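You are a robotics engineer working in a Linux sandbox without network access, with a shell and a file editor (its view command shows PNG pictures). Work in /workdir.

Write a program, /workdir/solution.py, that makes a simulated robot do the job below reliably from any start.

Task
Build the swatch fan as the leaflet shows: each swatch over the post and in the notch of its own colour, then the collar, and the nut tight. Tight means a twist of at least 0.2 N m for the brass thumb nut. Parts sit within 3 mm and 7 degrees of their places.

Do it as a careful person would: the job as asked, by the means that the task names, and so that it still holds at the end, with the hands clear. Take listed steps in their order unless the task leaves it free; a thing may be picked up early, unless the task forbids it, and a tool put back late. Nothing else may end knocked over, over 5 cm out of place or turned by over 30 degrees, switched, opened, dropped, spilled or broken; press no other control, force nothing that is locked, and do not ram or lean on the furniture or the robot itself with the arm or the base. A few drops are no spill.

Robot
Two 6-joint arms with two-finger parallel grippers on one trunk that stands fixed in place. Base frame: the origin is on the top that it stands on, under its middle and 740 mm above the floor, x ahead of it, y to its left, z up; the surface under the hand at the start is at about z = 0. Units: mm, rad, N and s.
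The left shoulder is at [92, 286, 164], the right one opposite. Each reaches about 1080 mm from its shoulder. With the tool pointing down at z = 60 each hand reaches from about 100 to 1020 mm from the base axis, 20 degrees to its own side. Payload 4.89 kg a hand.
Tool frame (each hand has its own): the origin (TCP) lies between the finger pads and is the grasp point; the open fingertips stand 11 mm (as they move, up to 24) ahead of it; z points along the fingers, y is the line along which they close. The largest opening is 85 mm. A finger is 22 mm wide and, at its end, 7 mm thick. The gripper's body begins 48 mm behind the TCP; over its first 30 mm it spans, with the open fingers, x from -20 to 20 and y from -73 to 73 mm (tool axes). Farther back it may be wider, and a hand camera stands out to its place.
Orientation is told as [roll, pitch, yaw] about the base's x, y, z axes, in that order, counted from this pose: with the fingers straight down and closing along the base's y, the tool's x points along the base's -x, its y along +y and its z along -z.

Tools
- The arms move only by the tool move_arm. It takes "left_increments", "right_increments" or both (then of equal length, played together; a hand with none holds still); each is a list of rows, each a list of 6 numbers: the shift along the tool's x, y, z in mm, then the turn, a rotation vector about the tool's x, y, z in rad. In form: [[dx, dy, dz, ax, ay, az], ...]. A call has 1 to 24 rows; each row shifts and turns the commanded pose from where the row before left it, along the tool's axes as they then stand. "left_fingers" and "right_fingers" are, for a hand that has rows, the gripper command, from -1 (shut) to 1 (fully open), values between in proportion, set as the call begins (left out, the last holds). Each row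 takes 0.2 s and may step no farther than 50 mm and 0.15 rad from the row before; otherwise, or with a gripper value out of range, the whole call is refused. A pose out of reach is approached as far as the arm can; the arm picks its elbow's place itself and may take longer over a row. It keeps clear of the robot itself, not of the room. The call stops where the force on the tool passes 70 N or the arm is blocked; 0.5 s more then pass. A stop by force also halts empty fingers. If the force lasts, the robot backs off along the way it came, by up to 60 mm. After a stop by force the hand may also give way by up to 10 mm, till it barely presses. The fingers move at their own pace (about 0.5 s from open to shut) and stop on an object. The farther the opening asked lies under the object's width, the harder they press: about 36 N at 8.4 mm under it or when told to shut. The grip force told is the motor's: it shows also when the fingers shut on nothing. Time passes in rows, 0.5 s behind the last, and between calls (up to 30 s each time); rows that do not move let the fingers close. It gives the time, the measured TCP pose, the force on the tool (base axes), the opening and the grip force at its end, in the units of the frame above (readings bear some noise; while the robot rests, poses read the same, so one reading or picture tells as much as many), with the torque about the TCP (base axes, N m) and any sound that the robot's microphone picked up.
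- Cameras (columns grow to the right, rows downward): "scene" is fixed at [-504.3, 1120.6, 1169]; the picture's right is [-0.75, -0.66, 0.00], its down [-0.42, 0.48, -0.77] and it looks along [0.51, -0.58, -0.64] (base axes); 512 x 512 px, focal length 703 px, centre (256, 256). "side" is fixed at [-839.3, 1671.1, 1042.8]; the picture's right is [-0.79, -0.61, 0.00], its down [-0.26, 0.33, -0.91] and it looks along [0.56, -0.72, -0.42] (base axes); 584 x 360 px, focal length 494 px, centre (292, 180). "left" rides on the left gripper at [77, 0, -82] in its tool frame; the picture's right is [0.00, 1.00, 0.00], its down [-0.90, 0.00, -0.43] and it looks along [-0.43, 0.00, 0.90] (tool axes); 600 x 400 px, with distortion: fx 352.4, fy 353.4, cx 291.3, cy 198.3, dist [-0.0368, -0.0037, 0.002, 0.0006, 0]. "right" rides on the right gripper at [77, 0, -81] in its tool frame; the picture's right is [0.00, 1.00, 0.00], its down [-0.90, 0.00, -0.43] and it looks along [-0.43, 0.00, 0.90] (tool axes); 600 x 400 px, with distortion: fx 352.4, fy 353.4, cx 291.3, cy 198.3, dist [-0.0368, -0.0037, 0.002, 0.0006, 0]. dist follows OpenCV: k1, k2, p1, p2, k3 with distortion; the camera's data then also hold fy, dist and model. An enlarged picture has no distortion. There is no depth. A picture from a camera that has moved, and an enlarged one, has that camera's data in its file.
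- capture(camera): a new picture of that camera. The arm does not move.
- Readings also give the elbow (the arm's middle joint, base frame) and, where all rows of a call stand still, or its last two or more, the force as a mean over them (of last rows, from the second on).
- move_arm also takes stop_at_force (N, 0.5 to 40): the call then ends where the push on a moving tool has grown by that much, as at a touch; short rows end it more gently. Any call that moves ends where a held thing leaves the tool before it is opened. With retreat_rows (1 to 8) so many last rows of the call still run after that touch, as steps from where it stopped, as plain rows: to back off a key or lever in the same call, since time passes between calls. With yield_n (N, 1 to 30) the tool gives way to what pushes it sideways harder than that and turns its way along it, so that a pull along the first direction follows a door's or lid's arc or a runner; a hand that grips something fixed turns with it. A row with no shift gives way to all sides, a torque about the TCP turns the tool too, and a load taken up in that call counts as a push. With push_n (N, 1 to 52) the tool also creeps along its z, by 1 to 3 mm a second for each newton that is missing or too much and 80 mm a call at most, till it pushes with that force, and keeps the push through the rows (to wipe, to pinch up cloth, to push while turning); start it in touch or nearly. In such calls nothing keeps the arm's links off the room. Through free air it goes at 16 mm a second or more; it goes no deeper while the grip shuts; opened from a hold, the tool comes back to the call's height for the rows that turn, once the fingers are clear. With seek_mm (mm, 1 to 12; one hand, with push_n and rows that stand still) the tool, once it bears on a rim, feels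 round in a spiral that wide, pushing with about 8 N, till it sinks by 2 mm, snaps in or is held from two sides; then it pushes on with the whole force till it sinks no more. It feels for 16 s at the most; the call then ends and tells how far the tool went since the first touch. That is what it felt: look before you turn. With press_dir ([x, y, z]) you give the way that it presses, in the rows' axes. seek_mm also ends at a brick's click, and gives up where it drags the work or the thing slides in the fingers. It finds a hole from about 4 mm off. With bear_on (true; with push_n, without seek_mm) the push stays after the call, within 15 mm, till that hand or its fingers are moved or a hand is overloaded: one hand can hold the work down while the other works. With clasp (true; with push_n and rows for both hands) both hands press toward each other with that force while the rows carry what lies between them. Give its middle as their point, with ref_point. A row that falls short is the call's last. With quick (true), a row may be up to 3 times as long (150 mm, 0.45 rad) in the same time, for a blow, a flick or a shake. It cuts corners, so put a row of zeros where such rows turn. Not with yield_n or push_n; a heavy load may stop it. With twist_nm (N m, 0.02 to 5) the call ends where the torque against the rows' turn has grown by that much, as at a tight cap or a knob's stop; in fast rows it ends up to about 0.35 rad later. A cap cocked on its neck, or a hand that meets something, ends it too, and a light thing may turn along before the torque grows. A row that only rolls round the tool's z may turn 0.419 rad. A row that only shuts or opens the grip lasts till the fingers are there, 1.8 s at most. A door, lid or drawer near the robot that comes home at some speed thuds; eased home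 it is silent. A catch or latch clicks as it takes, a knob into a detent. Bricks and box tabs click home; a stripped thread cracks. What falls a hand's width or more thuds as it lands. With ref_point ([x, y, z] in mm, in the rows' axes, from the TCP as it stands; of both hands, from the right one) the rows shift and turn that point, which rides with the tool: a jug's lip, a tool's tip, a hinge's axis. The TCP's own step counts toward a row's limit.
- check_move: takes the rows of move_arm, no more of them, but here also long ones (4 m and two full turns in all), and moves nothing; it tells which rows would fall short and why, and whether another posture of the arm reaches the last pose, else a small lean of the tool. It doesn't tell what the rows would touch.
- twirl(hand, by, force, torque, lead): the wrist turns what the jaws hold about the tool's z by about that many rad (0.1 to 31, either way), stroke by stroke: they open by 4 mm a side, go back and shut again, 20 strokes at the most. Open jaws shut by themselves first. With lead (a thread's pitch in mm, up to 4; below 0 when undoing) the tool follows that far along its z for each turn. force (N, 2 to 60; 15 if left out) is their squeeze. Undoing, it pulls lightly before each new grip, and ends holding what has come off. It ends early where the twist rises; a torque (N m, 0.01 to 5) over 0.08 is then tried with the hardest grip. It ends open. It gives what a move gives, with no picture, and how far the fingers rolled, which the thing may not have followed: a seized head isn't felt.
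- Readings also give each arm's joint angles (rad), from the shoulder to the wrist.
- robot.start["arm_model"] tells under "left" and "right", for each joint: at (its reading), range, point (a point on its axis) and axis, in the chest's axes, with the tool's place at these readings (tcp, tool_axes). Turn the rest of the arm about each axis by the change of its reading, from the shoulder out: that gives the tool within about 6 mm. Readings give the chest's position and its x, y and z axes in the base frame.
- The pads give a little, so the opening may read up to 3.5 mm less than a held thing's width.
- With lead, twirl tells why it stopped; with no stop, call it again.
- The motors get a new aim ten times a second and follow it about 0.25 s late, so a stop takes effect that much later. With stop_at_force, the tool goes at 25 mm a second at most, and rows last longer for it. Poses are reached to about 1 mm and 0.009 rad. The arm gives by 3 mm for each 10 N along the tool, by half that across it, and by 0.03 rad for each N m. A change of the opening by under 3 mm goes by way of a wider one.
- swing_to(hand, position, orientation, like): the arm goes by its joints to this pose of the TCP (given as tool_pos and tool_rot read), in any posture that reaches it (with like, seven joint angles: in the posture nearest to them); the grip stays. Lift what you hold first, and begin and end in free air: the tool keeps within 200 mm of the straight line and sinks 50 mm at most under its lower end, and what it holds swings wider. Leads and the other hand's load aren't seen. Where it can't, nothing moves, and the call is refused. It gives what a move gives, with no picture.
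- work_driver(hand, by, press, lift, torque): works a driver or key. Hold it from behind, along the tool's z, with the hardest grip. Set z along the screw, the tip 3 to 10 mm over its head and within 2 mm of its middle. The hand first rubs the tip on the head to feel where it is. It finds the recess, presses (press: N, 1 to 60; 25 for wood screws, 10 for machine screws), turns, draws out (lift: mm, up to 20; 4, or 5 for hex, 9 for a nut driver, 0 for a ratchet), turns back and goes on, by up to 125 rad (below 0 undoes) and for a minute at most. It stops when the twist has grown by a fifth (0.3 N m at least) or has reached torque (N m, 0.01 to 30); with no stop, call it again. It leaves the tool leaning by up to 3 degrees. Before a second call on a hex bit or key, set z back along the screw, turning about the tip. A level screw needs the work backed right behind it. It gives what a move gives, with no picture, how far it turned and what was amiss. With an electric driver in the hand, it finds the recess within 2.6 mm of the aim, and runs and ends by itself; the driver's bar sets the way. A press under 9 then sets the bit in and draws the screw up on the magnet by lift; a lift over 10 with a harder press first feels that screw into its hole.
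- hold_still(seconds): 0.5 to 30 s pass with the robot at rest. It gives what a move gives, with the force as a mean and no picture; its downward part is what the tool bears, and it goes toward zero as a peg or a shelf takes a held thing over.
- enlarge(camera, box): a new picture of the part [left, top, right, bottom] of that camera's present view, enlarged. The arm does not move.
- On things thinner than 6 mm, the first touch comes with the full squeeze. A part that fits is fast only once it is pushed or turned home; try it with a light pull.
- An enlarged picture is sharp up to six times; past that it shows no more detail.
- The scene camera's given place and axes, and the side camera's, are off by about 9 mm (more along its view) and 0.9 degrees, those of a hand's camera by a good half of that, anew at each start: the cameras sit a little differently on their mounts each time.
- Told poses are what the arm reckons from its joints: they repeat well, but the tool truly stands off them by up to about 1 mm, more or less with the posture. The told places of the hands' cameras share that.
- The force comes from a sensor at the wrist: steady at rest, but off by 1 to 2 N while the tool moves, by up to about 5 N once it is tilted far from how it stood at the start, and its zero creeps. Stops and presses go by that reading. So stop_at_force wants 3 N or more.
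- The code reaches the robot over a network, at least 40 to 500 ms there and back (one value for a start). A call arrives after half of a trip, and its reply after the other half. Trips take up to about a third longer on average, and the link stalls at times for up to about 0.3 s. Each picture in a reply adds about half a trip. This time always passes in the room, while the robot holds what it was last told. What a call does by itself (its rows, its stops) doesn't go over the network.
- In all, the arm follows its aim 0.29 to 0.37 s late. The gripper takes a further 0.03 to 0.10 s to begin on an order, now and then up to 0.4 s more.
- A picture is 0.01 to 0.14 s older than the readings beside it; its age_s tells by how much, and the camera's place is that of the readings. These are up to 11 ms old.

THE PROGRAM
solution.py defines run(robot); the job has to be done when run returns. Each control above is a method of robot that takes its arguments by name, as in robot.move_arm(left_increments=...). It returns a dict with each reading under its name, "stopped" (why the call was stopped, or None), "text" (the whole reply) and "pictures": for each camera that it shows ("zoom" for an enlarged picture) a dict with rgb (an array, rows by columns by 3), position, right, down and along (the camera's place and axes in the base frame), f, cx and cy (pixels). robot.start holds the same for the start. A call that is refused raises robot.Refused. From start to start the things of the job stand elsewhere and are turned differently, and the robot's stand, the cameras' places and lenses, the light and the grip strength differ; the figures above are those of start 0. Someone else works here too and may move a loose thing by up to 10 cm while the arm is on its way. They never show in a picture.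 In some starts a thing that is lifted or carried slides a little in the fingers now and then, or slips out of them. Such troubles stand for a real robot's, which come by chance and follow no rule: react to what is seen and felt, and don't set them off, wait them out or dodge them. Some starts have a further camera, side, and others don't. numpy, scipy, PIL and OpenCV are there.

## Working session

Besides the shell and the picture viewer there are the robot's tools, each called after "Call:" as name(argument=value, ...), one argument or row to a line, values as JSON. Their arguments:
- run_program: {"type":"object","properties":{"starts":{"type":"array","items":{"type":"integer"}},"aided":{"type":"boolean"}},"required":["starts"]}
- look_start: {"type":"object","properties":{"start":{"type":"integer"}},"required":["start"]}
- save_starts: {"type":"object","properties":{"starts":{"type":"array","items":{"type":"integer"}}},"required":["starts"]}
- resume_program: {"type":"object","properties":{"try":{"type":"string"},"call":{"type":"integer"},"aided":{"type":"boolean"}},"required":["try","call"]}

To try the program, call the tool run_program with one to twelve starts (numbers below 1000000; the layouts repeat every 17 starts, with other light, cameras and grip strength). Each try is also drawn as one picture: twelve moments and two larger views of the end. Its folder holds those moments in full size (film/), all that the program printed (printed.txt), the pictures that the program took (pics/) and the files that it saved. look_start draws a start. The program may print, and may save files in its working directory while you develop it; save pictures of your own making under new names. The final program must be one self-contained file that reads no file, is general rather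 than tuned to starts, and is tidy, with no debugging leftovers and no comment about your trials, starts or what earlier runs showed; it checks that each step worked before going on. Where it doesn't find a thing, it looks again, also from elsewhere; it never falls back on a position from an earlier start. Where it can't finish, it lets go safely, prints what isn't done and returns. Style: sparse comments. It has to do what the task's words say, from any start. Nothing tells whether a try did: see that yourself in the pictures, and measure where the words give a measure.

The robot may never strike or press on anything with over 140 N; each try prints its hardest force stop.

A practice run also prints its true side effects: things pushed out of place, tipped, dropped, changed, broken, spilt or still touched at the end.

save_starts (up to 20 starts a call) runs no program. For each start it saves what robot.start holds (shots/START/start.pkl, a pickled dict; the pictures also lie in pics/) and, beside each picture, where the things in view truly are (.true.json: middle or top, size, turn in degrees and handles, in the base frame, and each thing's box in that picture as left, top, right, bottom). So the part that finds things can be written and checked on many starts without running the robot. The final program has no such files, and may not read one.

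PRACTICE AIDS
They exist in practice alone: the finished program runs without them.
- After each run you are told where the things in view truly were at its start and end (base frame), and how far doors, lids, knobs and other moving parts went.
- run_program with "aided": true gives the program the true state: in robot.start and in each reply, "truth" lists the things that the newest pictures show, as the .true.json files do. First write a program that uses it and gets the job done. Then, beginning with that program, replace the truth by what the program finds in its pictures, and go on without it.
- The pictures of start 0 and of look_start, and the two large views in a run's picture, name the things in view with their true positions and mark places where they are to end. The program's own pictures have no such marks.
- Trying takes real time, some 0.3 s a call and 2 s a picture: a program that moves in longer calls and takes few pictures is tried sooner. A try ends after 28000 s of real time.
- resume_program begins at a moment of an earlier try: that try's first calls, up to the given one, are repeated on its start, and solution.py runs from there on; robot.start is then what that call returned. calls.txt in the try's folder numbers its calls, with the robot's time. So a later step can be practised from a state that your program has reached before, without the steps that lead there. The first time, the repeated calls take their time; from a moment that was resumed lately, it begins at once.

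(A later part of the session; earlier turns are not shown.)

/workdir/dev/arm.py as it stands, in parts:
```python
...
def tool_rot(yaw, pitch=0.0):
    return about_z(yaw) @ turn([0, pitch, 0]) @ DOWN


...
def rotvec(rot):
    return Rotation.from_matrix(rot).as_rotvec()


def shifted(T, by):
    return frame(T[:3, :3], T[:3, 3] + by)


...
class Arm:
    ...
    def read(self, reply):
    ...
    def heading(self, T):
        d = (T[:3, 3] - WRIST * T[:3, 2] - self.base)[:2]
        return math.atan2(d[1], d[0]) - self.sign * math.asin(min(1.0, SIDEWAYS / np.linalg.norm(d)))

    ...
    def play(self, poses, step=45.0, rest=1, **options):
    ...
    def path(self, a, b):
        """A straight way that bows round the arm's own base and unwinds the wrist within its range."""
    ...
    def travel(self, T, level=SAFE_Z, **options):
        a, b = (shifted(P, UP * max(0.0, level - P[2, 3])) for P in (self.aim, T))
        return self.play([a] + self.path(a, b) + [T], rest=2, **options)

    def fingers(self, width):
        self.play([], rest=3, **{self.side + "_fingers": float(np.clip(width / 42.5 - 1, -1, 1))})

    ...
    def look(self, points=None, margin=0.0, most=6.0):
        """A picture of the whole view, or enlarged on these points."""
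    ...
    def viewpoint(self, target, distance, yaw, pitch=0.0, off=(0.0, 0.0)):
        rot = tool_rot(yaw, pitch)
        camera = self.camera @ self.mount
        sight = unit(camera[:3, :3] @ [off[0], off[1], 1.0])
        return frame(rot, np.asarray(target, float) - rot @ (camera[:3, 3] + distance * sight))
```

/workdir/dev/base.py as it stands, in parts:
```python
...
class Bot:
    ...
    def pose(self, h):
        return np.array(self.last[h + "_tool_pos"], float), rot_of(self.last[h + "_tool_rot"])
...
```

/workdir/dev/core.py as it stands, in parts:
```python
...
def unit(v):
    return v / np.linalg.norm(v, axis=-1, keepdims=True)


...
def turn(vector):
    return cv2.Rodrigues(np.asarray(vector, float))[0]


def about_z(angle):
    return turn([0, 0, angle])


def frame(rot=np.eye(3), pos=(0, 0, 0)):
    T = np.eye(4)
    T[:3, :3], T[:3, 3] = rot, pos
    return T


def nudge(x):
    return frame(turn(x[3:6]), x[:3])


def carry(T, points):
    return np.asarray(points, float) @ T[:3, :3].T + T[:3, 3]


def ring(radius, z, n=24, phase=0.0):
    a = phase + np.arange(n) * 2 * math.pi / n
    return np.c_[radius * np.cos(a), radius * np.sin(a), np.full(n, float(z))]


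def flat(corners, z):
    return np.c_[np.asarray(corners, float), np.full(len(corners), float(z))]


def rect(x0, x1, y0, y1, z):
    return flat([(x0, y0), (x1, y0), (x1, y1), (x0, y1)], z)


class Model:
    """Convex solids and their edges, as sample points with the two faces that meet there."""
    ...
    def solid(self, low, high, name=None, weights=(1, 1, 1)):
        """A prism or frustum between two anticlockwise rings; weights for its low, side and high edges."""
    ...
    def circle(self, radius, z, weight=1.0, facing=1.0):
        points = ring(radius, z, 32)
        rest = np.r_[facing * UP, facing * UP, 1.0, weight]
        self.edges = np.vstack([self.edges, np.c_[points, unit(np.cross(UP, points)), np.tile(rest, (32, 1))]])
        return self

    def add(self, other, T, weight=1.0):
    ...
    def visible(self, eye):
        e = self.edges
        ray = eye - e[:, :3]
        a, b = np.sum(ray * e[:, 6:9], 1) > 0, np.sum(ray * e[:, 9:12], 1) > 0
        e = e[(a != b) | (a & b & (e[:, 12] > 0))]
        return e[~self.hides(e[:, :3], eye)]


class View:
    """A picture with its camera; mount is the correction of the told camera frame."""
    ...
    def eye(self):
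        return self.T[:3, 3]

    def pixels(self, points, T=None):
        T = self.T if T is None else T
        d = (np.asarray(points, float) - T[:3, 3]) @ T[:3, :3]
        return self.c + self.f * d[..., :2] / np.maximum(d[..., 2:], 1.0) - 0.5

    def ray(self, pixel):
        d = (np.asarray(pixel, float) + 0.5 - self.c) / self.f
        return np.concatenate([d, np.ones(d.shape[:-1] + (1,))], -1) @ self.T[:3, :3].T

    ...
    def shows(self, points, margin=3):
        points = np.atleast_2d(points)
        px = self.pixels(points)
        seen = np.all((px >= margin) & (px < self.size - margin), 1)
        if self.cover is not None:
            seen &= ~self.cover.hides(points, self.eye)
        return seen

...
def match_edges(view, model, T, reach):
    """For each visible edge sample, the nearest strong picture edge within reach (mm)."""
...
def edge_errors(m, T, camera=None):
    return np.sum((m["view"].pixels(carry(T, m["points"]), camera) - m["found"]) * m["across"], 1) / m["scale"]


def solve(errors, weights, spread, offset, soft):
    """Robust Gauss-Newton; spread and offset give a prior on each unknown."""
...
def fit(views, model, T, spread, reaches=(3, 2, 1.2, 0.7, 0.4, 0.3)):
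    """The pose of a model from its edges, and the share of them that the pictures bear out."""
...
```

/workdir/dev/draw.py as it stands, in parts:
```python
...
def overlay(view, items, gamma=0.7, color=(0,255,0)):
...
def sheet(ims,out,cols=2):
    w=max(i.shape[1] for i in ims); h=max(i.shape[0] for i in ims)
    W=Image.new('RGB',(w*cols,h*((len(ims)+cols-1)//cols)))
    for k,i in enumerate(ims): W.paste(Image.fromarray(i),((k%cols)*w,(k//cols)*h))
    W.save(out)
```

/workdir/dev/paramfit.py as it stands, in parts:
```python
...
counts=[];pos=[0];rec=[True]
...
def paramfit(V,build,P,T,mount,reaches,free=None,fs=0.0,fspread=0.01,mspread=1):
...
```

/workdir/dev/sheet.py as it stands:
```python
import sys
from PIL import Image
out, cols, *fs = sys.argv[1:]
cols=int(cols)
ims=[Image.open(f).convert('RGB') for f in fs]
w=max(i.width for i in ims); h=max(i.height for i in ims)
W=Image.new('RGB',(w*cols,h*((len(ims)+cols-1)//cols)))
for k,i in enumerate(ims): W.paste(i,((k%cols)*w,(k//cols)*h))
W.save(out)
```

```bash
cd /workdir; cat > dev/fit5.py <<'EOF'
import sys; sys.path.insert(0,'dev')
from paramfit import *
import paramfit as pf
def sw(p):
    m=Model(); 
    m.solid(ring(p['r'],0),ring(p['r'],p['h'])).circle(p['hole'],p['h'])
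    m.solid(rect(9,p['end'],-p['w'],p['w'],p['z0']),rect(9,p['end'],-p['w'],p['w'],p['z1']))
    o=[(p['end'],-5),(p['end']+5,-p['tw']),(116,-p['tw']),(126,-p['tw2']),(p['tip'],-0.3),(p['tip'],0.3),(126,p['tw2']),(116,p['tw']),(p['end']+5,p['tw']),(p['end'],5)]
    m.solid(flat(o,p['tz0']),flat(o,p['tz1']),weights=(.3,0,.3))
    return m
ims=[]
for s,side,hub,yaw in ((10,'left',(338,210,15.5),0),(13,'right',(332,-276,16.5),-2),(10,'right',(337,-169,16.5),0)):
    A=pickle.load(open(f'runs/006_start{s}/views.pkl','rb'))
    V=[v for v in A if v['side']==side and v['tag'] in('hub','swatch')]
    T,mount,fs=pickle.load(open(f'dev/cal2_{s}_{side}.pkl','rb'))
    P0=dict(r=11,h=5,hole=3.3,end=99,w=6,z0=0.5,z1=4.5,tw=8,tw2=5,tip=133,tz0=0.5,tz1=4.5)
    pf.counts.clear(); pf.rec[0]=True
    P,T1,mount1,vs,m=paramfit(V,sw,P0,frame(about_z(np.radians(yaw)),hub),mount,(2,1.5,1,1,.6,.6,.4,.4,.3,.3),fs=fs-1,fspread=1e-6,mspread=0.01)
    if side=='left': ims+=[overlay(vs[i],[(m,T1)]) for i in (2,3)]
def co(p):
    return Model().solid(ring(p['r'],0),ring(p['r'],p['h'])).circle(p['hole'],p['h'])
for s,side,c in ((10,'left',(154,116,0)),(13,'left',(237,-46,5))):
    A=pickle.load(open(f'runs/006_start{s}/views.pkl','rb'))
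    V=[v for v in A if v['side']==side and v['tag']=='collar']
    T,mount,fs=pickle.load(open(f'dev/cal2_{s}_{side}.pkl','rb'))
    pf.counts.clear(); pf.rec[0]=True
    P,T1,mount1,vs,m=paramfit(V,co,dict(r=11,h=8,hole=3.3),frame(np.eye(3),c),mount,(2,1.5,1,1,.6,.6,.4,.4,.3,.3),fs=fs-1,fspread=1e-6,mspread=0.01)
    ims+=[overlay(vs[1],[(m,T1)])]
ims+=[overlay(View(v),[]) for v in A if v['tag']=='nut']
sheet(ims,'pics/a.png')
EOF
time python3 dev/fit5.py | grep -v "^\[\[" | awk '/ med /{l=$0;next}{if(l)print l; l=""; print}'
```

```text
0.3 med 0.045
{'r': 11.08, 'h': 5.08, 'hole': 3.28, 'end': 101.13, 'w': 5.92, 'z0': 0.36, 'z1': 3.72, 'tw': 8.62, 'tw2': 6.54, 'tip': 134.47, 'tz0': -0.08, 'tz1': 3.88}
T [337.72  209.661  14.429] [-0.    -0.001  0.002] [-0.001  0.     1.   ]
mount [ 3.685 -1.686 -9.212] [-0.245  0.272  0.254] fs -0.000504634076506144
0.3 med 0.055
{'r': 11.06, 'h': 5.11, 'hole': 3.29, 'end': 100.98, 'w': 5.76, 'z0': 0.59, 'z1': 4.12, 'tw': 8.08, 'tw2': 6.17, 'tip': 132.91, 'tz0': -0.08, 'tz1': 4.53}
T [ 330.796 -276.278   15.744] [ 0.002  0.003 -0.027] [ 0.003 -0.002  1.   ]
mount [ 4.368 -0.231 -3.111] [-0.085 -0.289  0.192] fs -0.0037619125966856016
0.3 med 0.035
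{'r': 11.09, 'h': 5.11, 'hole': 3.25, 'end': 98.86, 'w': 5.62, 'z0': 0.04, 'z1': 3.91, 'tw': 7.96, 'tw2': 6.22, 'tip': 133.3, 'tz0': -0.47, 'tz1': 3.84}
T [ 337.369 -169.596   15.784] [ 0.002 -0.001  0.001] [-0.001 -0.002  1.   ]
mount [-0.681  1.413 -6.024] [ 0.184 -0.213 -0.064] fs -0.007815214047272116
0.3 med 0.025
{'r': 11.07, 'h': 8.01, 'hole': 3.31}
T [153.418 115.381  -0.595] [ 0.001 -0.001 -0.043] [-0.001 -0.001  1.   ]
mount [ 3.77  -1.658 -9.211] [-0.247  0.28   0.256] fs -0.0005046339301700296
0.3 med 0.024
{'r': 11.01, 'h': 8.0, 'hole': 3.28}
T [236.412 -46.056   5.21 ] [ 0.001  0.002 -0.004] [ 0.002 -0.001  1.   ]
mount [  0.77   -1.656 -16.108] [-0.157 -0.333 -0.257] fs -0.0034851879289116696
real	0m9.125s
user	0m11.878s
sys	0m0.333s
```

View /workdir/pics/a.png

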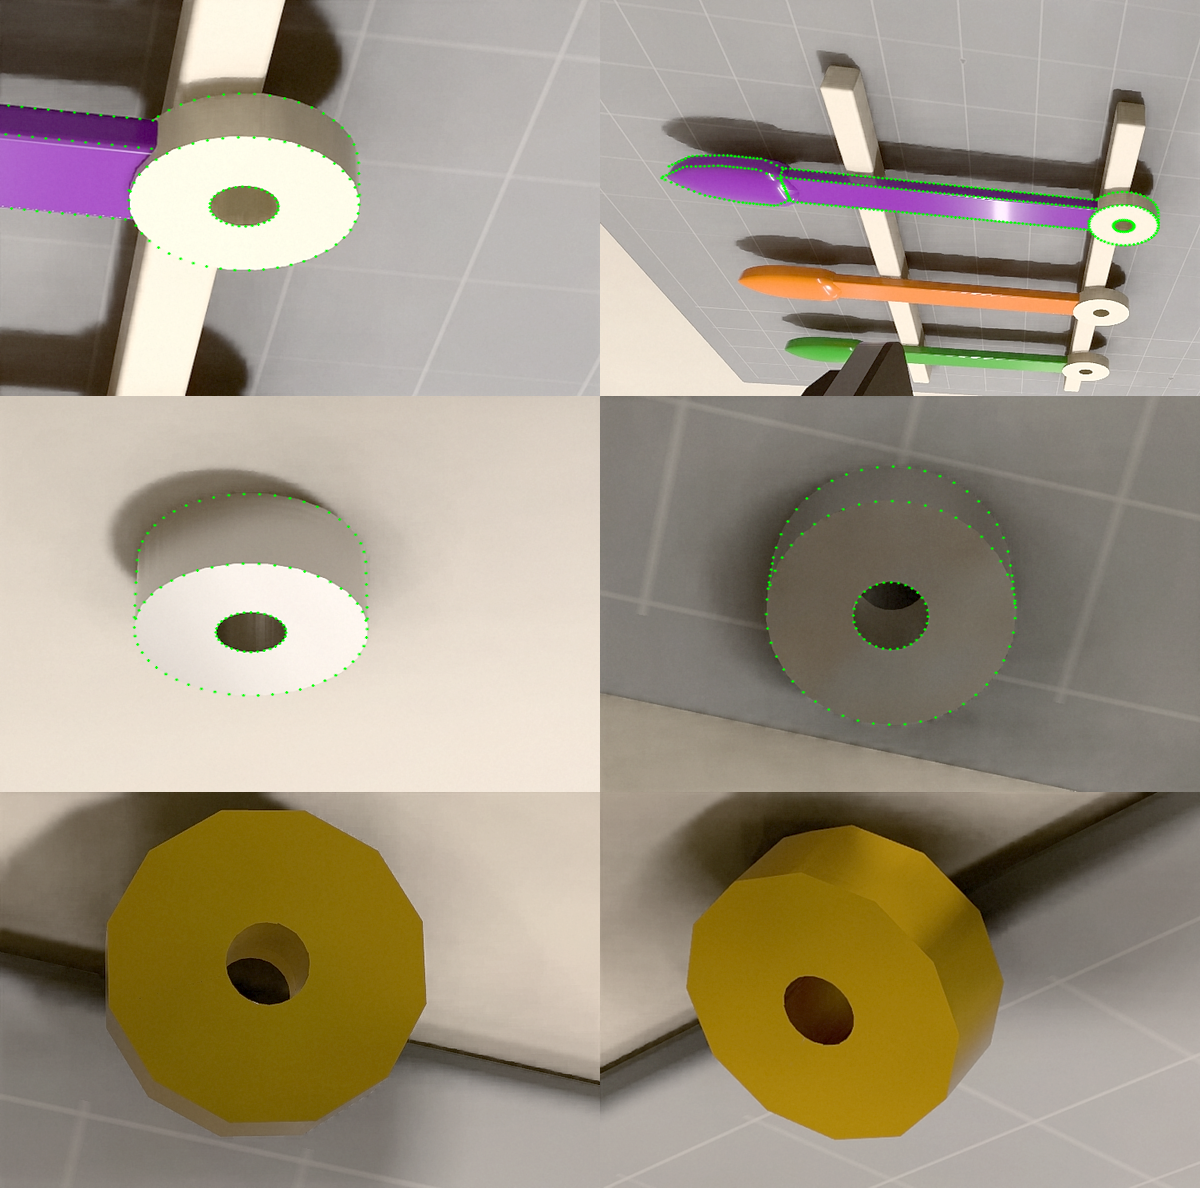

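```bash
cd /workdir
cat > dev/parts.py <<'EOF'
COLOURS = ["red", "orange", "yellow", "green", "blue", "purple"]
ORDER = COLOURS + ["collar", "nut"]
BOARD, RAIL, BOSS, POST, HUB = 6.0, 15.0, 18.0, 68.0, 5.0


def notch_frame(k, z=0.0):
    return frame(about_z(math.radians(50 - 20 * k)), [0, 0, z])


def stand_model():
    m = Model(1.5)
    front = [(104.7 * math.cos(a), 104.7 * math.sin(a)) for a in np.radians(np.linspace(-65.8, 65.8, 19))]
    back = [(30.6 * math.cos(a) - 1, 30.6 * math.sin(a)) for a in np.radians(np.linspace(138.4, 221.6, 7))]
    m.solid(flat(front + back, 0), flat(front + back, 9.4), weights=(0.1, 0.1, 0.2))
    m.solid(ring(12, 10), ring(12, BOSS))
    m.solid(ring(2.85, BOSS), ring(2.85, 51.2), weights=(1, 1, 0))
    m.solid(ring(3.02, 51.2), ring(3.02, POST - 1), weights=(0.5, 1, 0))
    m.solid(ring(3.02, POST - 1), ring(2.03, POST), weights=(0, 0, 1))
    for k in range(6):
        floor = 17.1 + HUB * k
        block = Model(1.5).solid(rect(72, 82, -9.7, 9.7, 10), rect(72, 82, -9.7, 9.7, floor), weights=(1, 1, 0.3))
        for y in ((-9.7, -6.75), (6.75, 9.7)):
            block.solid(rect(72, 82, *y, floor), rect(72, 82, *y, floor + 4.95), weights=(0, 0.5, 0.2))
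        m.add(block, notch_frame(k))
    return m


def washer_model(height):
    return Model().solid(ring(11.07, 0), ring(11.07, height), weights=(1, 1, 2)).circle(3.29, height, 2)


def swatch_model():
    m = washer_model(HUB)
    m.solid(rect(9, 100, -5.9, 5.9, 0.5), rect(9, 100, -5.9, 5.9, 4.2), weights=(0.3, 0, 0.3))
    half = [(100, 5), (104, 8), (116, 8), (126, 5.8), (133, 0.3)]
    nail = [(x, -y) for x, y in half] + half[::-1]
    return m.solid(flat(nail, 0.3), flat(nail, 4.0), weights=(0.05, 0, 0.05))


def nut_model():
    m = Model().solid(ring(6, 0), ring(6, 5), weights=(0, 0, 0))
    m.solid(ring(13.2, 5, 12, math.pi / 12), ring(13.2, 13, 12, math.pi / 12), weights=(1, 0.5, 2))
    return m.circle(3.2, 13, 2)


class Thing:
    def __init__(self, name, model, top):
        self.name, self.model, self.top = name, model, top
        self.T = None
        self.placed = False

    def at(self, *point):
        return carry(self.T, point)


def slide(view, model, poses, reach, keep=1):
    """The best of these poses, each also shifted across the picture by up to reach (mm)."""
    scale = view.scale(poses[0][:3, 3])
    shrink = min(1.0, 2.0 / scale)
    small = cv2.resize(view.smooth, None, fx=shrink, fy=shrink, interpolation=cv2.INTER_AREA)
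    gx, gy = (cv2.Sobel(small, cv2.CV_32F, a, 1 - a) / 8 for a in (1, 0))
    soft = 3 * np.median(np.hypot(gx, gy)) + 0.004
    span = int(reach * scale * shrink) + 1
    maps = []
    for a in np.arange(12) * math.pi / 12:
        across = np.linalg.norm(gx * math.cos(a) + gy * math.sin(a), axis=2)
        along = np.linalg.norm(gy * math.cos(a) - gx * math.sin(a), axis=2)
        response = cv2.GaussianBlur((across - along) / (np.hypot(across, along) + soft), (0, 0), 1.0)
        maps.append(np.pad(response, span))
    found = []
    for T in poses:
        e = model.visible(carry(np.linalg.inv(T), view.eye))
        points = carry(T, e[:, :3])
        seen = view.shows(points, 1.5 / shrink)
        if seen.sum() < 12:
            continue
        px = view.pixels(points[seen])
        along = view.pixels(points[seen] + 0.2 * e[seen, 3:6] @ T[:3, :3].T) - px
        bins = np.round(np.arctan2(-along[:, 0], along[:, 1]) * 12 / math.pi).astype(int) % 12
        score = np.zeros((2 * span + 1,) * 2, np.float32)
        for (u, v), b, w in zip(np.round((px + 0.5) * shrink - 0.5).astype(int), bins, e[seen, 13]):
            score += w * maps[b][v:v + 2 * span + 1, u:u + 2 * span + 1]
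        v, u = np.unravel_index(score.argmax(), score.shape)
        mid = points[seen].mean(0)
        depth = (mid - view.eye) @ view.T[:3, 2]
        moved = view.eye + depth * view.ray(view.pixels(mid) + np.array([u - span, v - span]) / shrink)
        found.append((score[v, u] / (e[seen, 13].sum() + 10), shifted(T, moved - mid)))
    return [T for _, T in sorted(found, key=lambda f: -f[0])[:keep]]


def adjust_mount(views, sights, mount):
    """Fits the camera's mount, and the poses of the things that it saw, to all views at once.

    sights: for each thing its model and its pose as each view alone sees it (None where it wasn't seen).
    """
    spread = np.r_[6, 6, 12, 0.015, 0.015, 0.015, np.tile([20, 20, 20, 0.1, 0.1, 0.1], len(sights))]
    poses = [next(T for T in seen if T is not None) for _, seen in sights]
    pairs = [(k, v, T) for k, (_, seen) in enumerate(sights) for v, T in zip(views, seen) if T is not None]
    matches = [(k, match_edges(v, sights[k][0], T, 0.5)) for k, v, T in pairs]
    for soft, reach in ((20, 0), (5, 0), (1, 0), (0.4, 0), (0.25, 0.6), (0.15, 0.4), (0.15, 0.4)):
        for v in views:
            v.T = v.told @ mount
        if reach:
            matches = [(k, match_edges(v, sights[k][0], poses[k], reach)) for k, v, _ in pairs]
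        matches = [(k, m) for k, m in matches if m]

        def errors(x):
            return np.concatenate([edge_errors(m, poses[k] @ nudge(x[6 + 6 * k:]), m["view"].told @ mount @ nudge(x))
                                   for k, m in matches])

        weights = np.concatenate([m["weight"] for _, m in matches])
        offset = np.r_[mount[:3, 3], rotvec(mount[:3, :3]), np.zeros(6 * len(sights))]
        x = solve(errors, weights * max(1.0, 4 * soft) ** 2, spread, offset, soft)
        scatter = float(np.median(np.abs(errors(x))[weights > 0.2]))
        mount, poses = mount @ nudge(x), [T @ nudge(x[6 + 6 * k:]) for k, T in enumerate(poses)]
    return mount, poses, scatter
EOF
cat > dev/t_cal.py <<'EOF'
import sys,pickle; sys.path.insert(0,'dev')
for f in ("core","arm","parts","draw"): exec(open(f"/workdir/dev/{f}.py").read())
import time
np.set_printoptions(precision=3,suppress=True,linewidth=160)
SW=swatch_model()
for s,side,hub,yaw in ((10,'left',(338,210,15),0),(13,'right',(332,-276,15),-2),(10,'right',(337,-169,15),0),(13,'left',(342,104,15),-2)):
    A=pickle.load(open(f'runs/006_start{s}/views.pkl','rb'))
    V=[View(v) for v in A if v['side']==side and v['tag'] in('swatch',)]
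    T,mount,fs=pickle.load(open(f'dev/cal2_{s}_{side}.pkl','rb'))
    T0=frame(about_z(np.radians(yaw)),hub); seen=[]; t=time.time()
    for v in V:
        c=slide(v,SW,[shifted(T0,unit(T0[:3,3]-v.eye)*d) for d in range(-18,19,6)],15)[0]
        T,q=fit([v],SW,c,[5,5,10,.03,.03,.05]); seen.append(T); print('  ',T[:3,3],round(q,2))
    m,poses,sc=adjust_mount(V,[(SW,seen)],np.eye(4))
    print(s,side,m[:3,3],np.degrees(rotvec(m[:3,:3])),poses[0][:3,3],sc,time.time()-t); print('   ref',mount[:3,3],np.degrees(rotvec(mount[:3,:3])))
def nut(p): return Model().solid(ring(p['r'],13-p['h'],12,math.pi/12),ring(p['r'],13,12,math.pi/12)).circle(p['hole'],13)
import paramfit as pf
A=pickle.load(open(f'runs/006_start13/views.pkl','rb')); T,mount,fs=pickle.load(open(f'dev/cal2_13_right.pkl','rb'))
V=[v for v in A if v['tag']=='nut']; vs=[View(v,mount) for v in V]; N=nut_model()
c=[frame(turn([t*math.cos(a),t*math.sin(a),0])@about_z(p),[206,-251,11])@frame(pos=[0,0,-6.5]) for t in (0.35,0.7) for a in np.arange(12)*math.pi/6 for p in (0,.17,.35)]
c=slide(vs[1],N,c,8)[0]; T,q=fit(vs,N,c,[3,3,3,.2,.2,.2]); print(T,q,np.degrees(np.arccos(T[2,2])))
pf.Model=Model; Model.edge=pf.edge
pf.paramfit(V,nut,dict(r=13.2,h=8,hole=3.2),T,mount,(1,.6,.4,.3,.3),fs=fs-1,fspread=1e-6,mspread=0.01)
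EOF
python3 dev/t_cal.py
```

```text
   [341.409 204.2     6.653] 0.69
   [340.849 218.423   9.687] 0.78
   [331.173 208.819   7.14 ] 0.72
   [335.944 200.241  10.692] 0.73
10 left [ 3.568 -2.383 -8.511] [-0.465  0.298  0.089] [337.661 209.666  14.588] 0.05981267673594833 0.5929007530212402
   ref [ 3.661 -1.648 -9.214] [-0.248  0.27   0.256]
   [ 332.39  -279.789   12.612] 0.77
   [ 332.082 -271.07    12.937] 0.82
   [ 326.887 -276.456   12.688] 0.67
   [ 329.255 -281.133   14.023] 0.72
13 right [ 1.978  0.165 -3.594] [0.128 0.551 0.13 ] [ 330.606 -276.385   15.557] 0.055501016635573636 0.6182498931884766
   ref [ 4.465 -0.178 -3.108] [-0.088 -0.283  0.192]
   [ 338.872 -167.77     9.609] 0.64
   [ 331.919 -166.351   10.591] 0.77
   [ 338.609 -171.825    9.469] 0.62
   [ 342.746 -171.757   11.667] 0.76
10 right [-0.62   1.743 -6.24 ] [ 0.386 -0.232 -0.074] [ 337.403 -169.6     15.483] 0.06552710383722463 0.661113977432251
   ref [-0.625  1.42  -6.024] [ 0.185 -0.205 -0.064]
   [348.502  98.878  -0.337] 0.74
   [342.407 117.526   4.834] 0.71
   [334.583  98.114  -0.203] 0.6
   [341.945  87.69    6.643] 0.7
13 left [ -0.312  -1.967 -16.406] [-0.256  0.037 -0.112] [341.213 102.884  14.19 ] 0.08480502708145937 0.692115306854248
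   ref [  0.728  -1.618 -16.109] [-0.16  -0.339 -0.257]
[[   0.772   -0.183   -0.609  208.64 ]
 [   0.205    0.978   -0.035 -250.252]
 [   0.602   -0.098    0.793    5.448]
 [   0.       0.       0.       1.   ]] 0.6607033669948578 37.570192059733564
1 med 0.109
0.6 med 0.093
0.4 med 0.07
0.3 med 0.059
0.3 med 0.07
{'r': 12.97, 'h': 9.03, 'hole': 3.29}
T [ 208.494 -250.46     5.375] [-0.061 -0.644  0.201] [-0.602 -0.006  0.799]
mount [ 4.52  -0.221 -3.106] [-0.085 -0.276  0.192] fs -0.0037619120998657295
[[-0.02, -0.01, -0.01], [0.02, 0.01, 0.01]]
```

```bash
cd /workdir; python3 - <<'EOF'
s=open('dev/parts.py').read()
s=s.replace("""    m = Model().solid(ring(6, 0), ring(6, 5), weights=(0, 0, 0))
    m.solid(ring(13.2, 5, 12, math.pi / 12), ring(13.2, 13, 12, math.pi / 12), weights=(1, 0.5, 2))
    return m.circle(3.2, 13, 2)""","""    m = Model().solid(ring(6, 0), ring(6, 4), weights=(0, 0, 0))
    m.solid(ring(13, 4, 12, math.pi / 12), ring(13, 13, 12, math.pi / 12), weights=(1, 0.5, 2))
    return m.circle(3.29, 13, 2)""")
open('dev/parts.py','w').write(s)
EOF
cat > dev/exp.py <<'EOF'
import pickle
for f in ("core","arm","parts","draw"): exec(open(f"/workdir/dev/{f}.py").read())
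np.set_printoptions(precision=2, suppress=True, linewidth=160)
SW,ST,CO,NU=swatch_model(),stand_model(),washer_model(8),nut_model()
n_=[0]
def save(v,items,tag):
    n_[0]+=1; Image.fromarray(overlay(v,items)).save(f"dbg_{n_[0]:03d}_{tag}.png")
def truth_pose(t):
    c=np.array(t["centre"]); R=about_z(math.radians(t["yaw"]+90))
    if t["name"]=="swatch stand": return frame(R,c-36.5*R[:,0]-[0,0,34])
    if t["name"].endswith("swatch"): return frame(R,c-61*R[:,0]-[0,0,3])
    return frame(R,c-[0,0,t["size"][2]/2])
def calibrate(a,T0):
    hub=T0[:3,3]; h=a.heading(frame(DOWN,hub)); V=[];seen=[]
    for tw,pitch,dist,off in [(0,0,290,(0,-.25)),(0,0,140,(0,0)),(1.5,-.45,190,(.3,-.2)),(2.8,0,160,(0,0)),(-1.5,0,250,(-.35,-.1)),(-1.5,-.45,170,(0,0))]:
        ok=a.travel(a.viewpoint(hub,dist,h+tw,pitch,off),level=110)
        v=a.look(carry(T0,[[0,0,0],[70,0,0]]),25)
        c=slide(v,SW,[shifted(T0,unit(hub-v.eye)*d) for d in range(-18,19,6)],15)[0]
        T,q=fit([v],SW,c,[5,5,10,.03,.03,.05]); V.append(v); seen.append(T); print(ok,T[:3,3],q)
    a.mount,poses,sc=adjust_mount(V,[(SW,seen)],np.eye(4))
    print("mount",a.mount[:3,3],np.degrees(rotvec(a.mount[:3,:3])),poses[0][:3,3],sc)
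    return poses[0]
def rep(a,tag): print(tag,"t",a.reply["t"],a.pose[:3,3],"w",a.width,"F",a.force,"M",a.moment,a.reply["stopped"])
def settle(a,T,tol=0.3):
    for i in range(5):
        e=T[:3,3]-a.pose[:3,3]
        if np.linalg.norm(e)<tol: break
        a.play([shifted(a.aim,e*0.8)])
    print("  settled",i,T[:3,3]-a.pose[:3,3])
EOF
cat > solution.py <<'EOF'
exec(open("/workdir/dev/exp.py").read())
def run(robot):
    truth={t["name"]:truth_pose(t) for t in robot.start["truth"]}
    arms={s:Arm(robot,s) for s in ("left","right")}
    a,o=arms["right"],arms["left"]
    o.travel(frame(tool_rot(0.5),[400,600,220]))
    T=calibrate(a,truth["red swatch"])
    r=robot.check_move(right_increments=[[0,0,50,0,0,0],[400,0,0,0,0,0],[0,900,0,0,0,0]]); print({k:v for k,v in r.items() if k not in("truth","pictures")})
    p=T[:3,3]+[-60,0,0]
    for w in (22,30,0,60):
        a.fingers(w); a.travel(frame(DOWN,[p[0],p[1],36 if w<50 else 31]),level=30); rep(a,"pre")
        a.play([shifted(a.aim,[0,0,-12])],step=0.6,stop_at_force=3); rep(a,"touch"); print(a.reply["text"].split("\n")[0])
        for i in range(3): a.play([shifted(a.aim,[0,0,0.5])]); rep(a,"  up")
        a.play([shifted(a.aim,[0,0,10])])
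    S=truth["swatch stand"]; placed=Model().add(ST,np.eye(4))
    for k,name in enumerate(ORDER[:3]):
        T=truth[name+" swatch"]; a.fingers(34)
        G=lambda T,up: frame(T[:3,:3]@DOWN,carry(T,[0,0,HUB-4.0+23.6+up]))
        a.travel(shifted(G(T,45),[25,0,0])); v=a.look(carry(T,[[0,0,0],[60,0,0]]),18)
        T,q=fit([v],SW,slide(v,SW,[T],8)[0],[5,5,1,.005,.005,.05]); print(name,T[:3,3],q); save(v,[(SW,T)],"pre")
        T=frame(about_z(math.atan2(T[1,0],T[0,0])),T[:3,3])
        a.play([G(T,8)]); a.play([G(T,0)],step=4); settle(a,G(T,0)); rep(a,"down")
        a.fingers(0); rep(a,"shut")
        a.play([shifted(a.aim,[0,0,40])],step=15,rest=2); rep(a,"lift")
        H0=np.linalg.inv(G(np.eye(4),0))
        def held(H):
            v=a.look(carry(a.pose@H,[[0,0,0],[25,0,0]]),16)
            P,q=fit([v],SW,slide(v,SW,[v.tool@H],4)[0],[3,3,3,.1,.1,.1],reaches=(1.5,1,.7,.4,.3,.3)); H=np.linalg.inv(v.tool)@P
            D=np.linalg.inv(H0)@H; print("held",D[:3,3],np.degrees(rotvec(D[:3,:3])),q); save(v,[(SW,P)],"held"); return H
        H=held(H0)
        goal=lambda S,z: S@notch_frame(k,z)@np.linalg.inv(H)
        d=S[:3,:3]@notch_frame(k)[:3,0]
        a.travel(shifted(goal(S,POST+25),40*d)); v=a.look(); v2=a.look(carry(S,[[0,0,POST],[0,0,BOSS]]),15)
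        S,q=fit([v,v2],placed,slide(v,placed,[S],10)[0],[5,5,5,.05,.05,.1]); print("stand",S[:3,3],S[:3,2],q); save(v,[(placed,S)],"stand"); save(v2,[(placed,S)],"post")
        H=held(H)
        a.play([goal(S,POST+3)],step=20); settle(a,goal(S,POST+3)); rep(a,"hover")
        v=a.look(carry(S,[0,0,POST-8]),25); save(v,[(placed,S),(SW,v.tool@H)],"hover")
        z=BOSS+HUB*k
        a.play([shifted(a.aim,-8*S[:3,2])],step=1,stop_at_force=4); rep(a,"in")
        if a.reply["stopped"]: return
        a.play([shifted(a.aim,-(POST-5-z-7)*S[:3,2])],step=4,stop_at_force=5); rep(a,"deep")
        a.play([shifted(a.aim,-9*S[:3,2])],step=0.8,stop_at_force=4); rep(a,"seat"); print((np.linalg.inv(S)@a.pose@H)[:3,3])
        held(H)
        a.fingers(30); a.play([shifted(a.aim,70*UP)],step=20); a.play([shifted(a.aim,30*d)],rest=2)
        v=a.look(); P,q=fit([v],SW,S@notch_frame(k,z),[2,2,2,.05,.05,.05]); D=np.linalg.inv(S@notch_frame(k,z))@P; print("placed",D[:3,3],np.degrees(rotvec(D[:3,:3])),q)
        placed.add(SW,notch_frame(k,z)); save(v,[(placed,S)],"after")
EOF
```

```text
(no output)
```

Call:
run_program(
  starts=[5],
  aided=true,
)

```text
start 5: the program ran to its end; ended at 111 s after 68 calls; force stops 0; side effects: fan red is still touched; picture: runs/007_start5/film.png
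truly, at the start (base frame, mm): swatch stand middle [327.0, 49.0, 40.0], turned -6.0 degrees; red swatch middle [399.0, -220.0, 18.0], turned -90.0 degrees; orange swatch middle [399.0, 220.0, 18.0], turned -90.0 degrees; yellow swatch middle [399.0, -340.0, 18.0], turned -90.0 degrees; green swatch middle [399.0, 280.0, 18.0], turned -90.0 degrees; blue swatch middle [399.0, -280.0, 18.0], turned -90.0 degrees; purple swatch middle [399.0, 160.0, 18.0], turned -90.0 degrees; steel collar middle [458.0, 51.0, 10.0], turned 171.0 degrees; brass thumb nut middle [140.0, -57.0, 7.0], turned 131.0 degrees; grey work board middle [368.0, -30.0, 8.0], turned -90.0 degrees; swatch fan leaflet middle [635.0, 5.0, 133.0], turned -89.0 degrees
truly, at the end (base frame, mm): swatch stand middle [327.0, 49.0, 40.0], turned -6.0 degrees; red swatch middle [283.0, 59.0, 77.0], turned 43.0 degrees; orange swatch middle [399.0, 220.0, 18.0], turned -90.0 degrees; yellow swatch middle [399.0, -340.0, 18.0], turned -90.0 degrees; green swatch middle [399.0, 280.0, 18.0], turned -90.0 degrees; purple swatch middle [399.0, 160.0, 18.0], turned -90.0 degrees; steel collar middle [458.0, 51.0, 10.0], turned 171.0 degrees; brass thumb nut middle [140.0, -57.0, 7.0], turned 131.0 degrees; grey work board middle [368.0, -30.0, 8.0], turned -90.0 degrees; folded purple t-shirt middle [272.0, 758.0, 29.0], turned -89.0 degrees; folded purple t-shirt middle [279.0, 761.0, 9.0], turned -91.0 degrees; swatch fan leaflet middle [635.0, 5.0, 133.0], turned -89.0 degrees
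in row 13 (right hand): the force on the tool changed by as much as was asked; the commanded pose now lies on the row's line, as far along as the tool got
t: 50.8
  up t 52.0 [ 277.4 -219.2   29.5] w 30.4 F [0.  0.3 0.4] M [-0.02 -0.02  0.01] None
  up t 53.1 [ 277.4 -219.1   30.6] w 30.4 F [ 0.2  0.1 -0.2] M [-0.01  0.01  0.01] None
  up t 54.3 [ 277.4 -219.1   30.6] w 30.4 F [ 0.   0.1 -0.2] M [-0.01 -0.01  0.01] None
pre t 58.9 [ 278.7 -219.9   35.9] w 0.0 F [-0.4 -0.3  0.4] M [ 0.05 -0.07  0.02] None
touch t 62.1 [ 278.8 -219.9   30. ] w 0.0 F [-0.3  0.1  0.4] M [-0.01 -0.06  0.01] stopped in row 13 (right hand): the force on the tool changed by as much as was asked; the commanded pose now lies on the row's line, as far along as the tool got
t: 62.1
  up t 63.3 [ 278.8 -219.9   30. ] w 0.0 F [ 0.3 -0.2  0.2] M [0.03 0.03 0.01] None
  up t 64.4 [ 278.9 -219.8   30.8] w 0.0 F [ 0.2 -0.4  0. ] M [0.06 0.03 0.01] None
  up t 65.6 [ 278.8 -219.8   30.8] w 0.0 F [ 0.1 -0.3 -0.1] M [0.05 0.02 0.01] None
pre t 70.2 [ 278.4 -219.1   31.1] w 60.3 F [-0.1  0.6  0.1] M [-0.08 -0.02  0.01] None
touch t 73.6 [ 278.5 -219.1   24.8] w 60.8 F [0.5 0.5 1.2] M [-0.08  0.05  0.01] stopped in row 14 (right hand): the force on the tool changed by as much as was asked; the commanded pose now lies on the row's line, as far along as the tool got
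t: 73.6
  up t 74.8 [ 278.5 -219.1   24.8] w 60.8 F [0.4 0.1 0.7] M [-0.03  0.08  0.01] None
  up t 75.9 [ 278.5 -218.9   25.9] w 60.8 F [0.1 0.3 0. ] M [-0.05  0.01  0.01] None
  up t 77.0 [ 278.4 -218.9   25.8] w 60.8 F [0.1 0.2 0.1] M [-0.03  0.    0.01] None
red [ 338.55 -219.46   16.15] 0.5397320505944401
  settled 4 [ 0.45 -0.26 -0.25]
down t 91.1 [ 338.1 -219.2   41. ] w 33.5 F [ 0.  -0.7  0.1] M [ 0.09 -0.02  0.01] None
shut t 92.7 [ 338.2 -219.2   40.9] w 22.1 F [-0.6 -0.5  0.4] M [ 0.08 -0.09  0.  ] None
lift t 94.4 [ 337.5 -219.5   80.9] w 22.1 F [-0.4 -0.1 -0.5] M [ 0.01 -0.05 -0.01] None
held [1.58 0.47 0.2 ] [-1.7  -1.07 -1.27] 0.6267287037161396
stand [323.44  13.34   7.08] [-0.  0.  1.] 0.45596740140894465
held [0.86 0.67 0.75] [ 0.03  3.35 -5.46] 0.7850204971841146
  settled 4 [-0.24 -0.3  -0.16]
hover t 109.0 [325.6  12.7 102. ] w 21.6 F [-0.4  0.1  0. ] M [-0.02 -0.06 -0.01] None
in t 111.2 [325.6  12.7  99. ] w 21.6 F [-0.1  0.6  0.1] M [-0.06 -0.04  0.01] stopped in row 6 (right hand): the force on the tool changed by as much as was asked; the commanded pose now lies on the row's line, as far along as the tool got
```

```bash
cd /workdir; head -20 runs/007_start5/printed.txt | cut -c1-700; python3 dev/sheet.py pics/a.png 2 runs/007_start5/dbg_*.png; ls runs/007_start5
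```

```text
True [ 342.51 -219.32   13.09] 0.5013047668859597
True [ 342.54 -219.4    11.52] 0.5151867738791875
True [ 337.63 -212.2    12.83] 0.7347580418355314
True [ 334.51 -218.19   11.84] 0.49387403578508854
True [ 338.85 -222.89   11.42] 0.5960795239508517
True [ 339.07 -224.97   14.1 ] 0.6883229221556707
mount [ 0.49 -1.7  -6.98] [-0.06  0.13 -0.44] [ 338.43 -219.55   16.47] 0.10834283058218422
{'stopped': None, 'text': 'right hand would fall short: row 2, 3 (row 2: the arm would meet the other arm; short by 20.0 mm and 0.0 rad; no clear posture reaches the last pose from here)', 'right hand would fall short': 'row 2, 3 (row 2: the arm would meet the other arm; short by 20.0 mm and 0.0 rad; no clear posture reaches the last pose from here)'}
pre t 36.4 [ 278.5 -220.    35.6] w 22.4 F [-0.2  0.7 -0.4] M [-0.1  -0.03  0.  ] None
touch t 39.7 [ 278.6 -219.8   30. ] w 22.4 F [-0.7  0.3  0.7] M [-0.04 -0.15  0.02] stopped in row 13 (right hand): the force on the tool changed by as much as was asked; the commanded pose now lies on the row's line, as far along as the tool got
t: 39.7
  up t 40.9 [ 278.6 -219.8   30. ] w 22.4 F [-0.6 -0.3  0.2] M [ 0.03 -0.11  0.01] None
  up t 42.0 [ 278.4 -219.8   31.1] w 22.4 F [-0.5 -0.8 -0.3] M [ 0.11 -0.08  0.01] None
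  up t 43.1 [ 278.4 -219.8   31.1] w 22.4 F [-0.4 -0.3 -0.3] M [ 0.05 -0.06 -0.01] None
pre t 47.6 [ 277.7 -219.1   36.1] w 30.4 F [-0.4  0.1 -0.5] M [ 0.   -0.07  0.01] None
touch t 50.8 [ 277.4 -219.2   29.5] w 30.4 F [0.  0.2 0.2] M [-0.01 -0.04  0.01] stopped in row 13 (right hand): the force on the tool changed by as much as was asked; the commanded pose now lies on the row's line, as far along as the tool got
t: 50.8
  up t 52.0 [ 277.4 -219.2   29.5] w 30.4 F [0.  0.3 0.4] M [-0.02 -0.02  0.01] None
  up t 53.1 [ 277.4 -219.1   30.6] w 30.4 F [ 0.2  0.1 -0.2] M [-0.01  0.01  0.01] None
  up t 54.3 [ 277.4 -219.1   30.6] w 30.4 F [ 0.   0.1 -0.2] M [-0.01 -0.01  0.01] None
calls.txt
dbg_001_pre.png
dbg_002_held.png
dbg_003_stand.png
dbg_004_post.png
dbg_005_held.png
dbg_006_hover.png
film
film.png
pics
printed.txt
solution.py
```

View /workdir/pics/a.png

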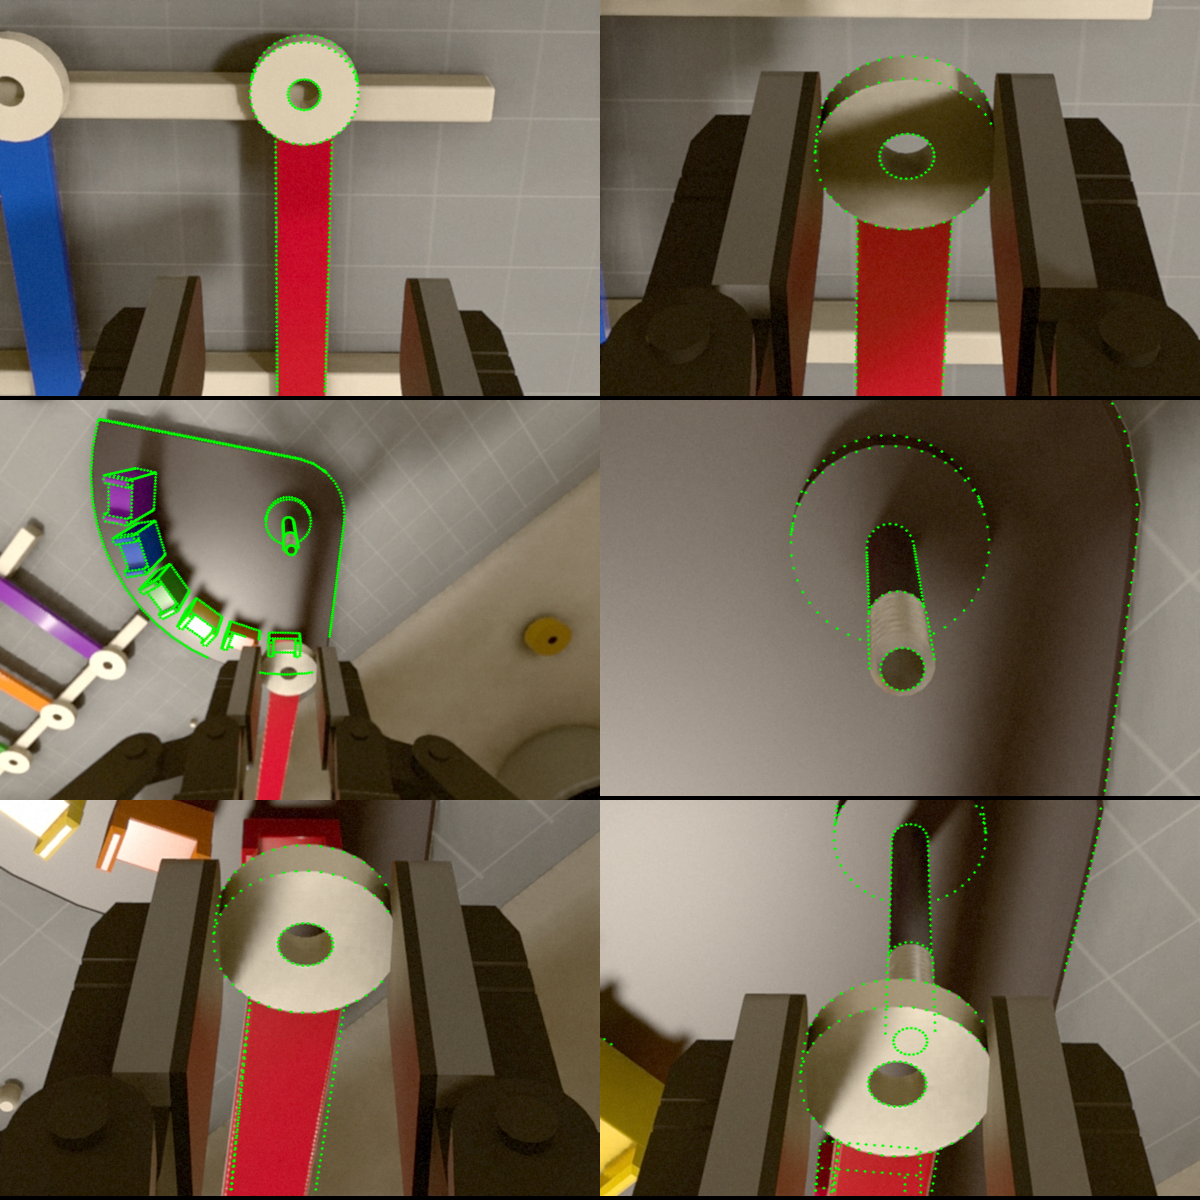

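```bash
cd /workdir; cat >> dev/exp.py <<'EOF'
def settle(a,T,H=np.eye(4),tol=0.3):
    for i in range(5):
        P=a.pose@H; e=T[:3,3]-P[:3,3]; r=rotvec(T[:3,:3]@P[:3,:3].T)
        if np.linalg.norm(e)<tol and np.linalg.norm(r)<0.006: break
        C=frame(turn(0.8*r),P[:3,3]+0.8*e)@frame(pos=-P[:3,3]) if np.linalg.norm(r)>0.006 else frame(pos=0.8*e)
        a.play([C@a.aim])
        if i==0: print("  first",e,np.degrees(r))
    P=a.pose@H; print("  settled",i,T[:3,3]-P[:3,3],np.degrees(rotvec(T[:3,:3]@P[:3,:3].T)))
EOF
cat > solution.py <<'EOF'
exec(open("/workdir/dev/exp.py").read())
def run(robot):
    truth={t["name"]:truth_pose(t) for t in robot.start["truth"]}
    arms={s:Arm(robot,s) for s in ("left","right")}
    a,o=arms["right"],arms["left"]
    o.travel(frame(tool_rot(0.5),[400,600,220]))
    T=calibrate(a,truth["red swatch"])
    for name,skew,along in (("red",0,0),("blue",11.25,0),("purple",7.5,0),("orange",0,45),("red",15,0)):
        T=truth[name+" swatch"]; a.fingers(34 if not along else 22)
        G=lambda T,up: frame(T[:3,:3]@tool_rot(math.radians(skew)),carry(T,[along,0,23.0+up]))
        a.travel(shifted(G(T,45),[25,0,0])); v=a.look(carry(T,[[0,0,0],[60,0,0]]),18)
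        T,q=fit([v],SW,slide(v,SW,[T],8)[0],[5,5,1,.005,.005,.05]); print("=====",name,skew,along,T[:3,3],q)
        T=frame(about_z(math.atan2(T[1,0],T[0,0])),T[:3,3])
        a.play([G(T,6)]); settle(a,G(T,6),tol=0.7)
        if along: a.play([G(T,0)],step=3)
        else:
            a.play([shifted(a.aim,[0,0,-9])],step=0.8,stop_at_force=3); print("touch at",a.pose[2,3]-T[2,3]); a.aim=frame(G(T,0)[:3,:3],a.aim[:3,3]); a.play([shifted(a.aim,[0,0,0.8])])
        a.fingers(0); rep(a,"shut"); print(a.reply["right_gripper_force"]); back=a.aim.copy()
        H0=np.linalg.inv(G(np.eye(4),0))
        def held(H,tag):
            v=a.look(carry(a.pose@H,[[0,0,0],[40,0,0]]),16)
            P,q=fit([v],SW,slide(v,SW,[v.tool@H@frame(turn([0,p,y])) for p in (0,.1) for y in (-.1,0,.1)],4)[0],[3,3,3,.1,.1,.1],reaches=(1.5,1,.7,.4,.3,.3)); H=np.linalg.inv(v.tool)@P
            D=np.linalg.inv(H0)@H; print("held",tag,D[:3,3],np.degrees(rotvec(D[:3,:3])),round(q,2),a.width); save(v,[(SW,P)],"held"); return H
        H=held(H0,"shut")
        a.play([shifted(a.aim,[0,0,40])],step=15,rest=2); H=held(H,"lift")
        for p,y in (([330,0,150],2.0),([330,-200,150],-1),([330,100,150],0)):
            a.travel(frame(tool_rot(y),p)); H=held(H,"carry")
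        a.travel(shifted(T@np.linalg.inv(H),[0,0,8])); a.play([shifted(a.aim,[0,0,-10])],step=1,stop_at_force=3); a.fingers(34 if not along else 22); a.play([shifted(a.aim,[0,0,30])])
EOF
```

```text
(no output)
```

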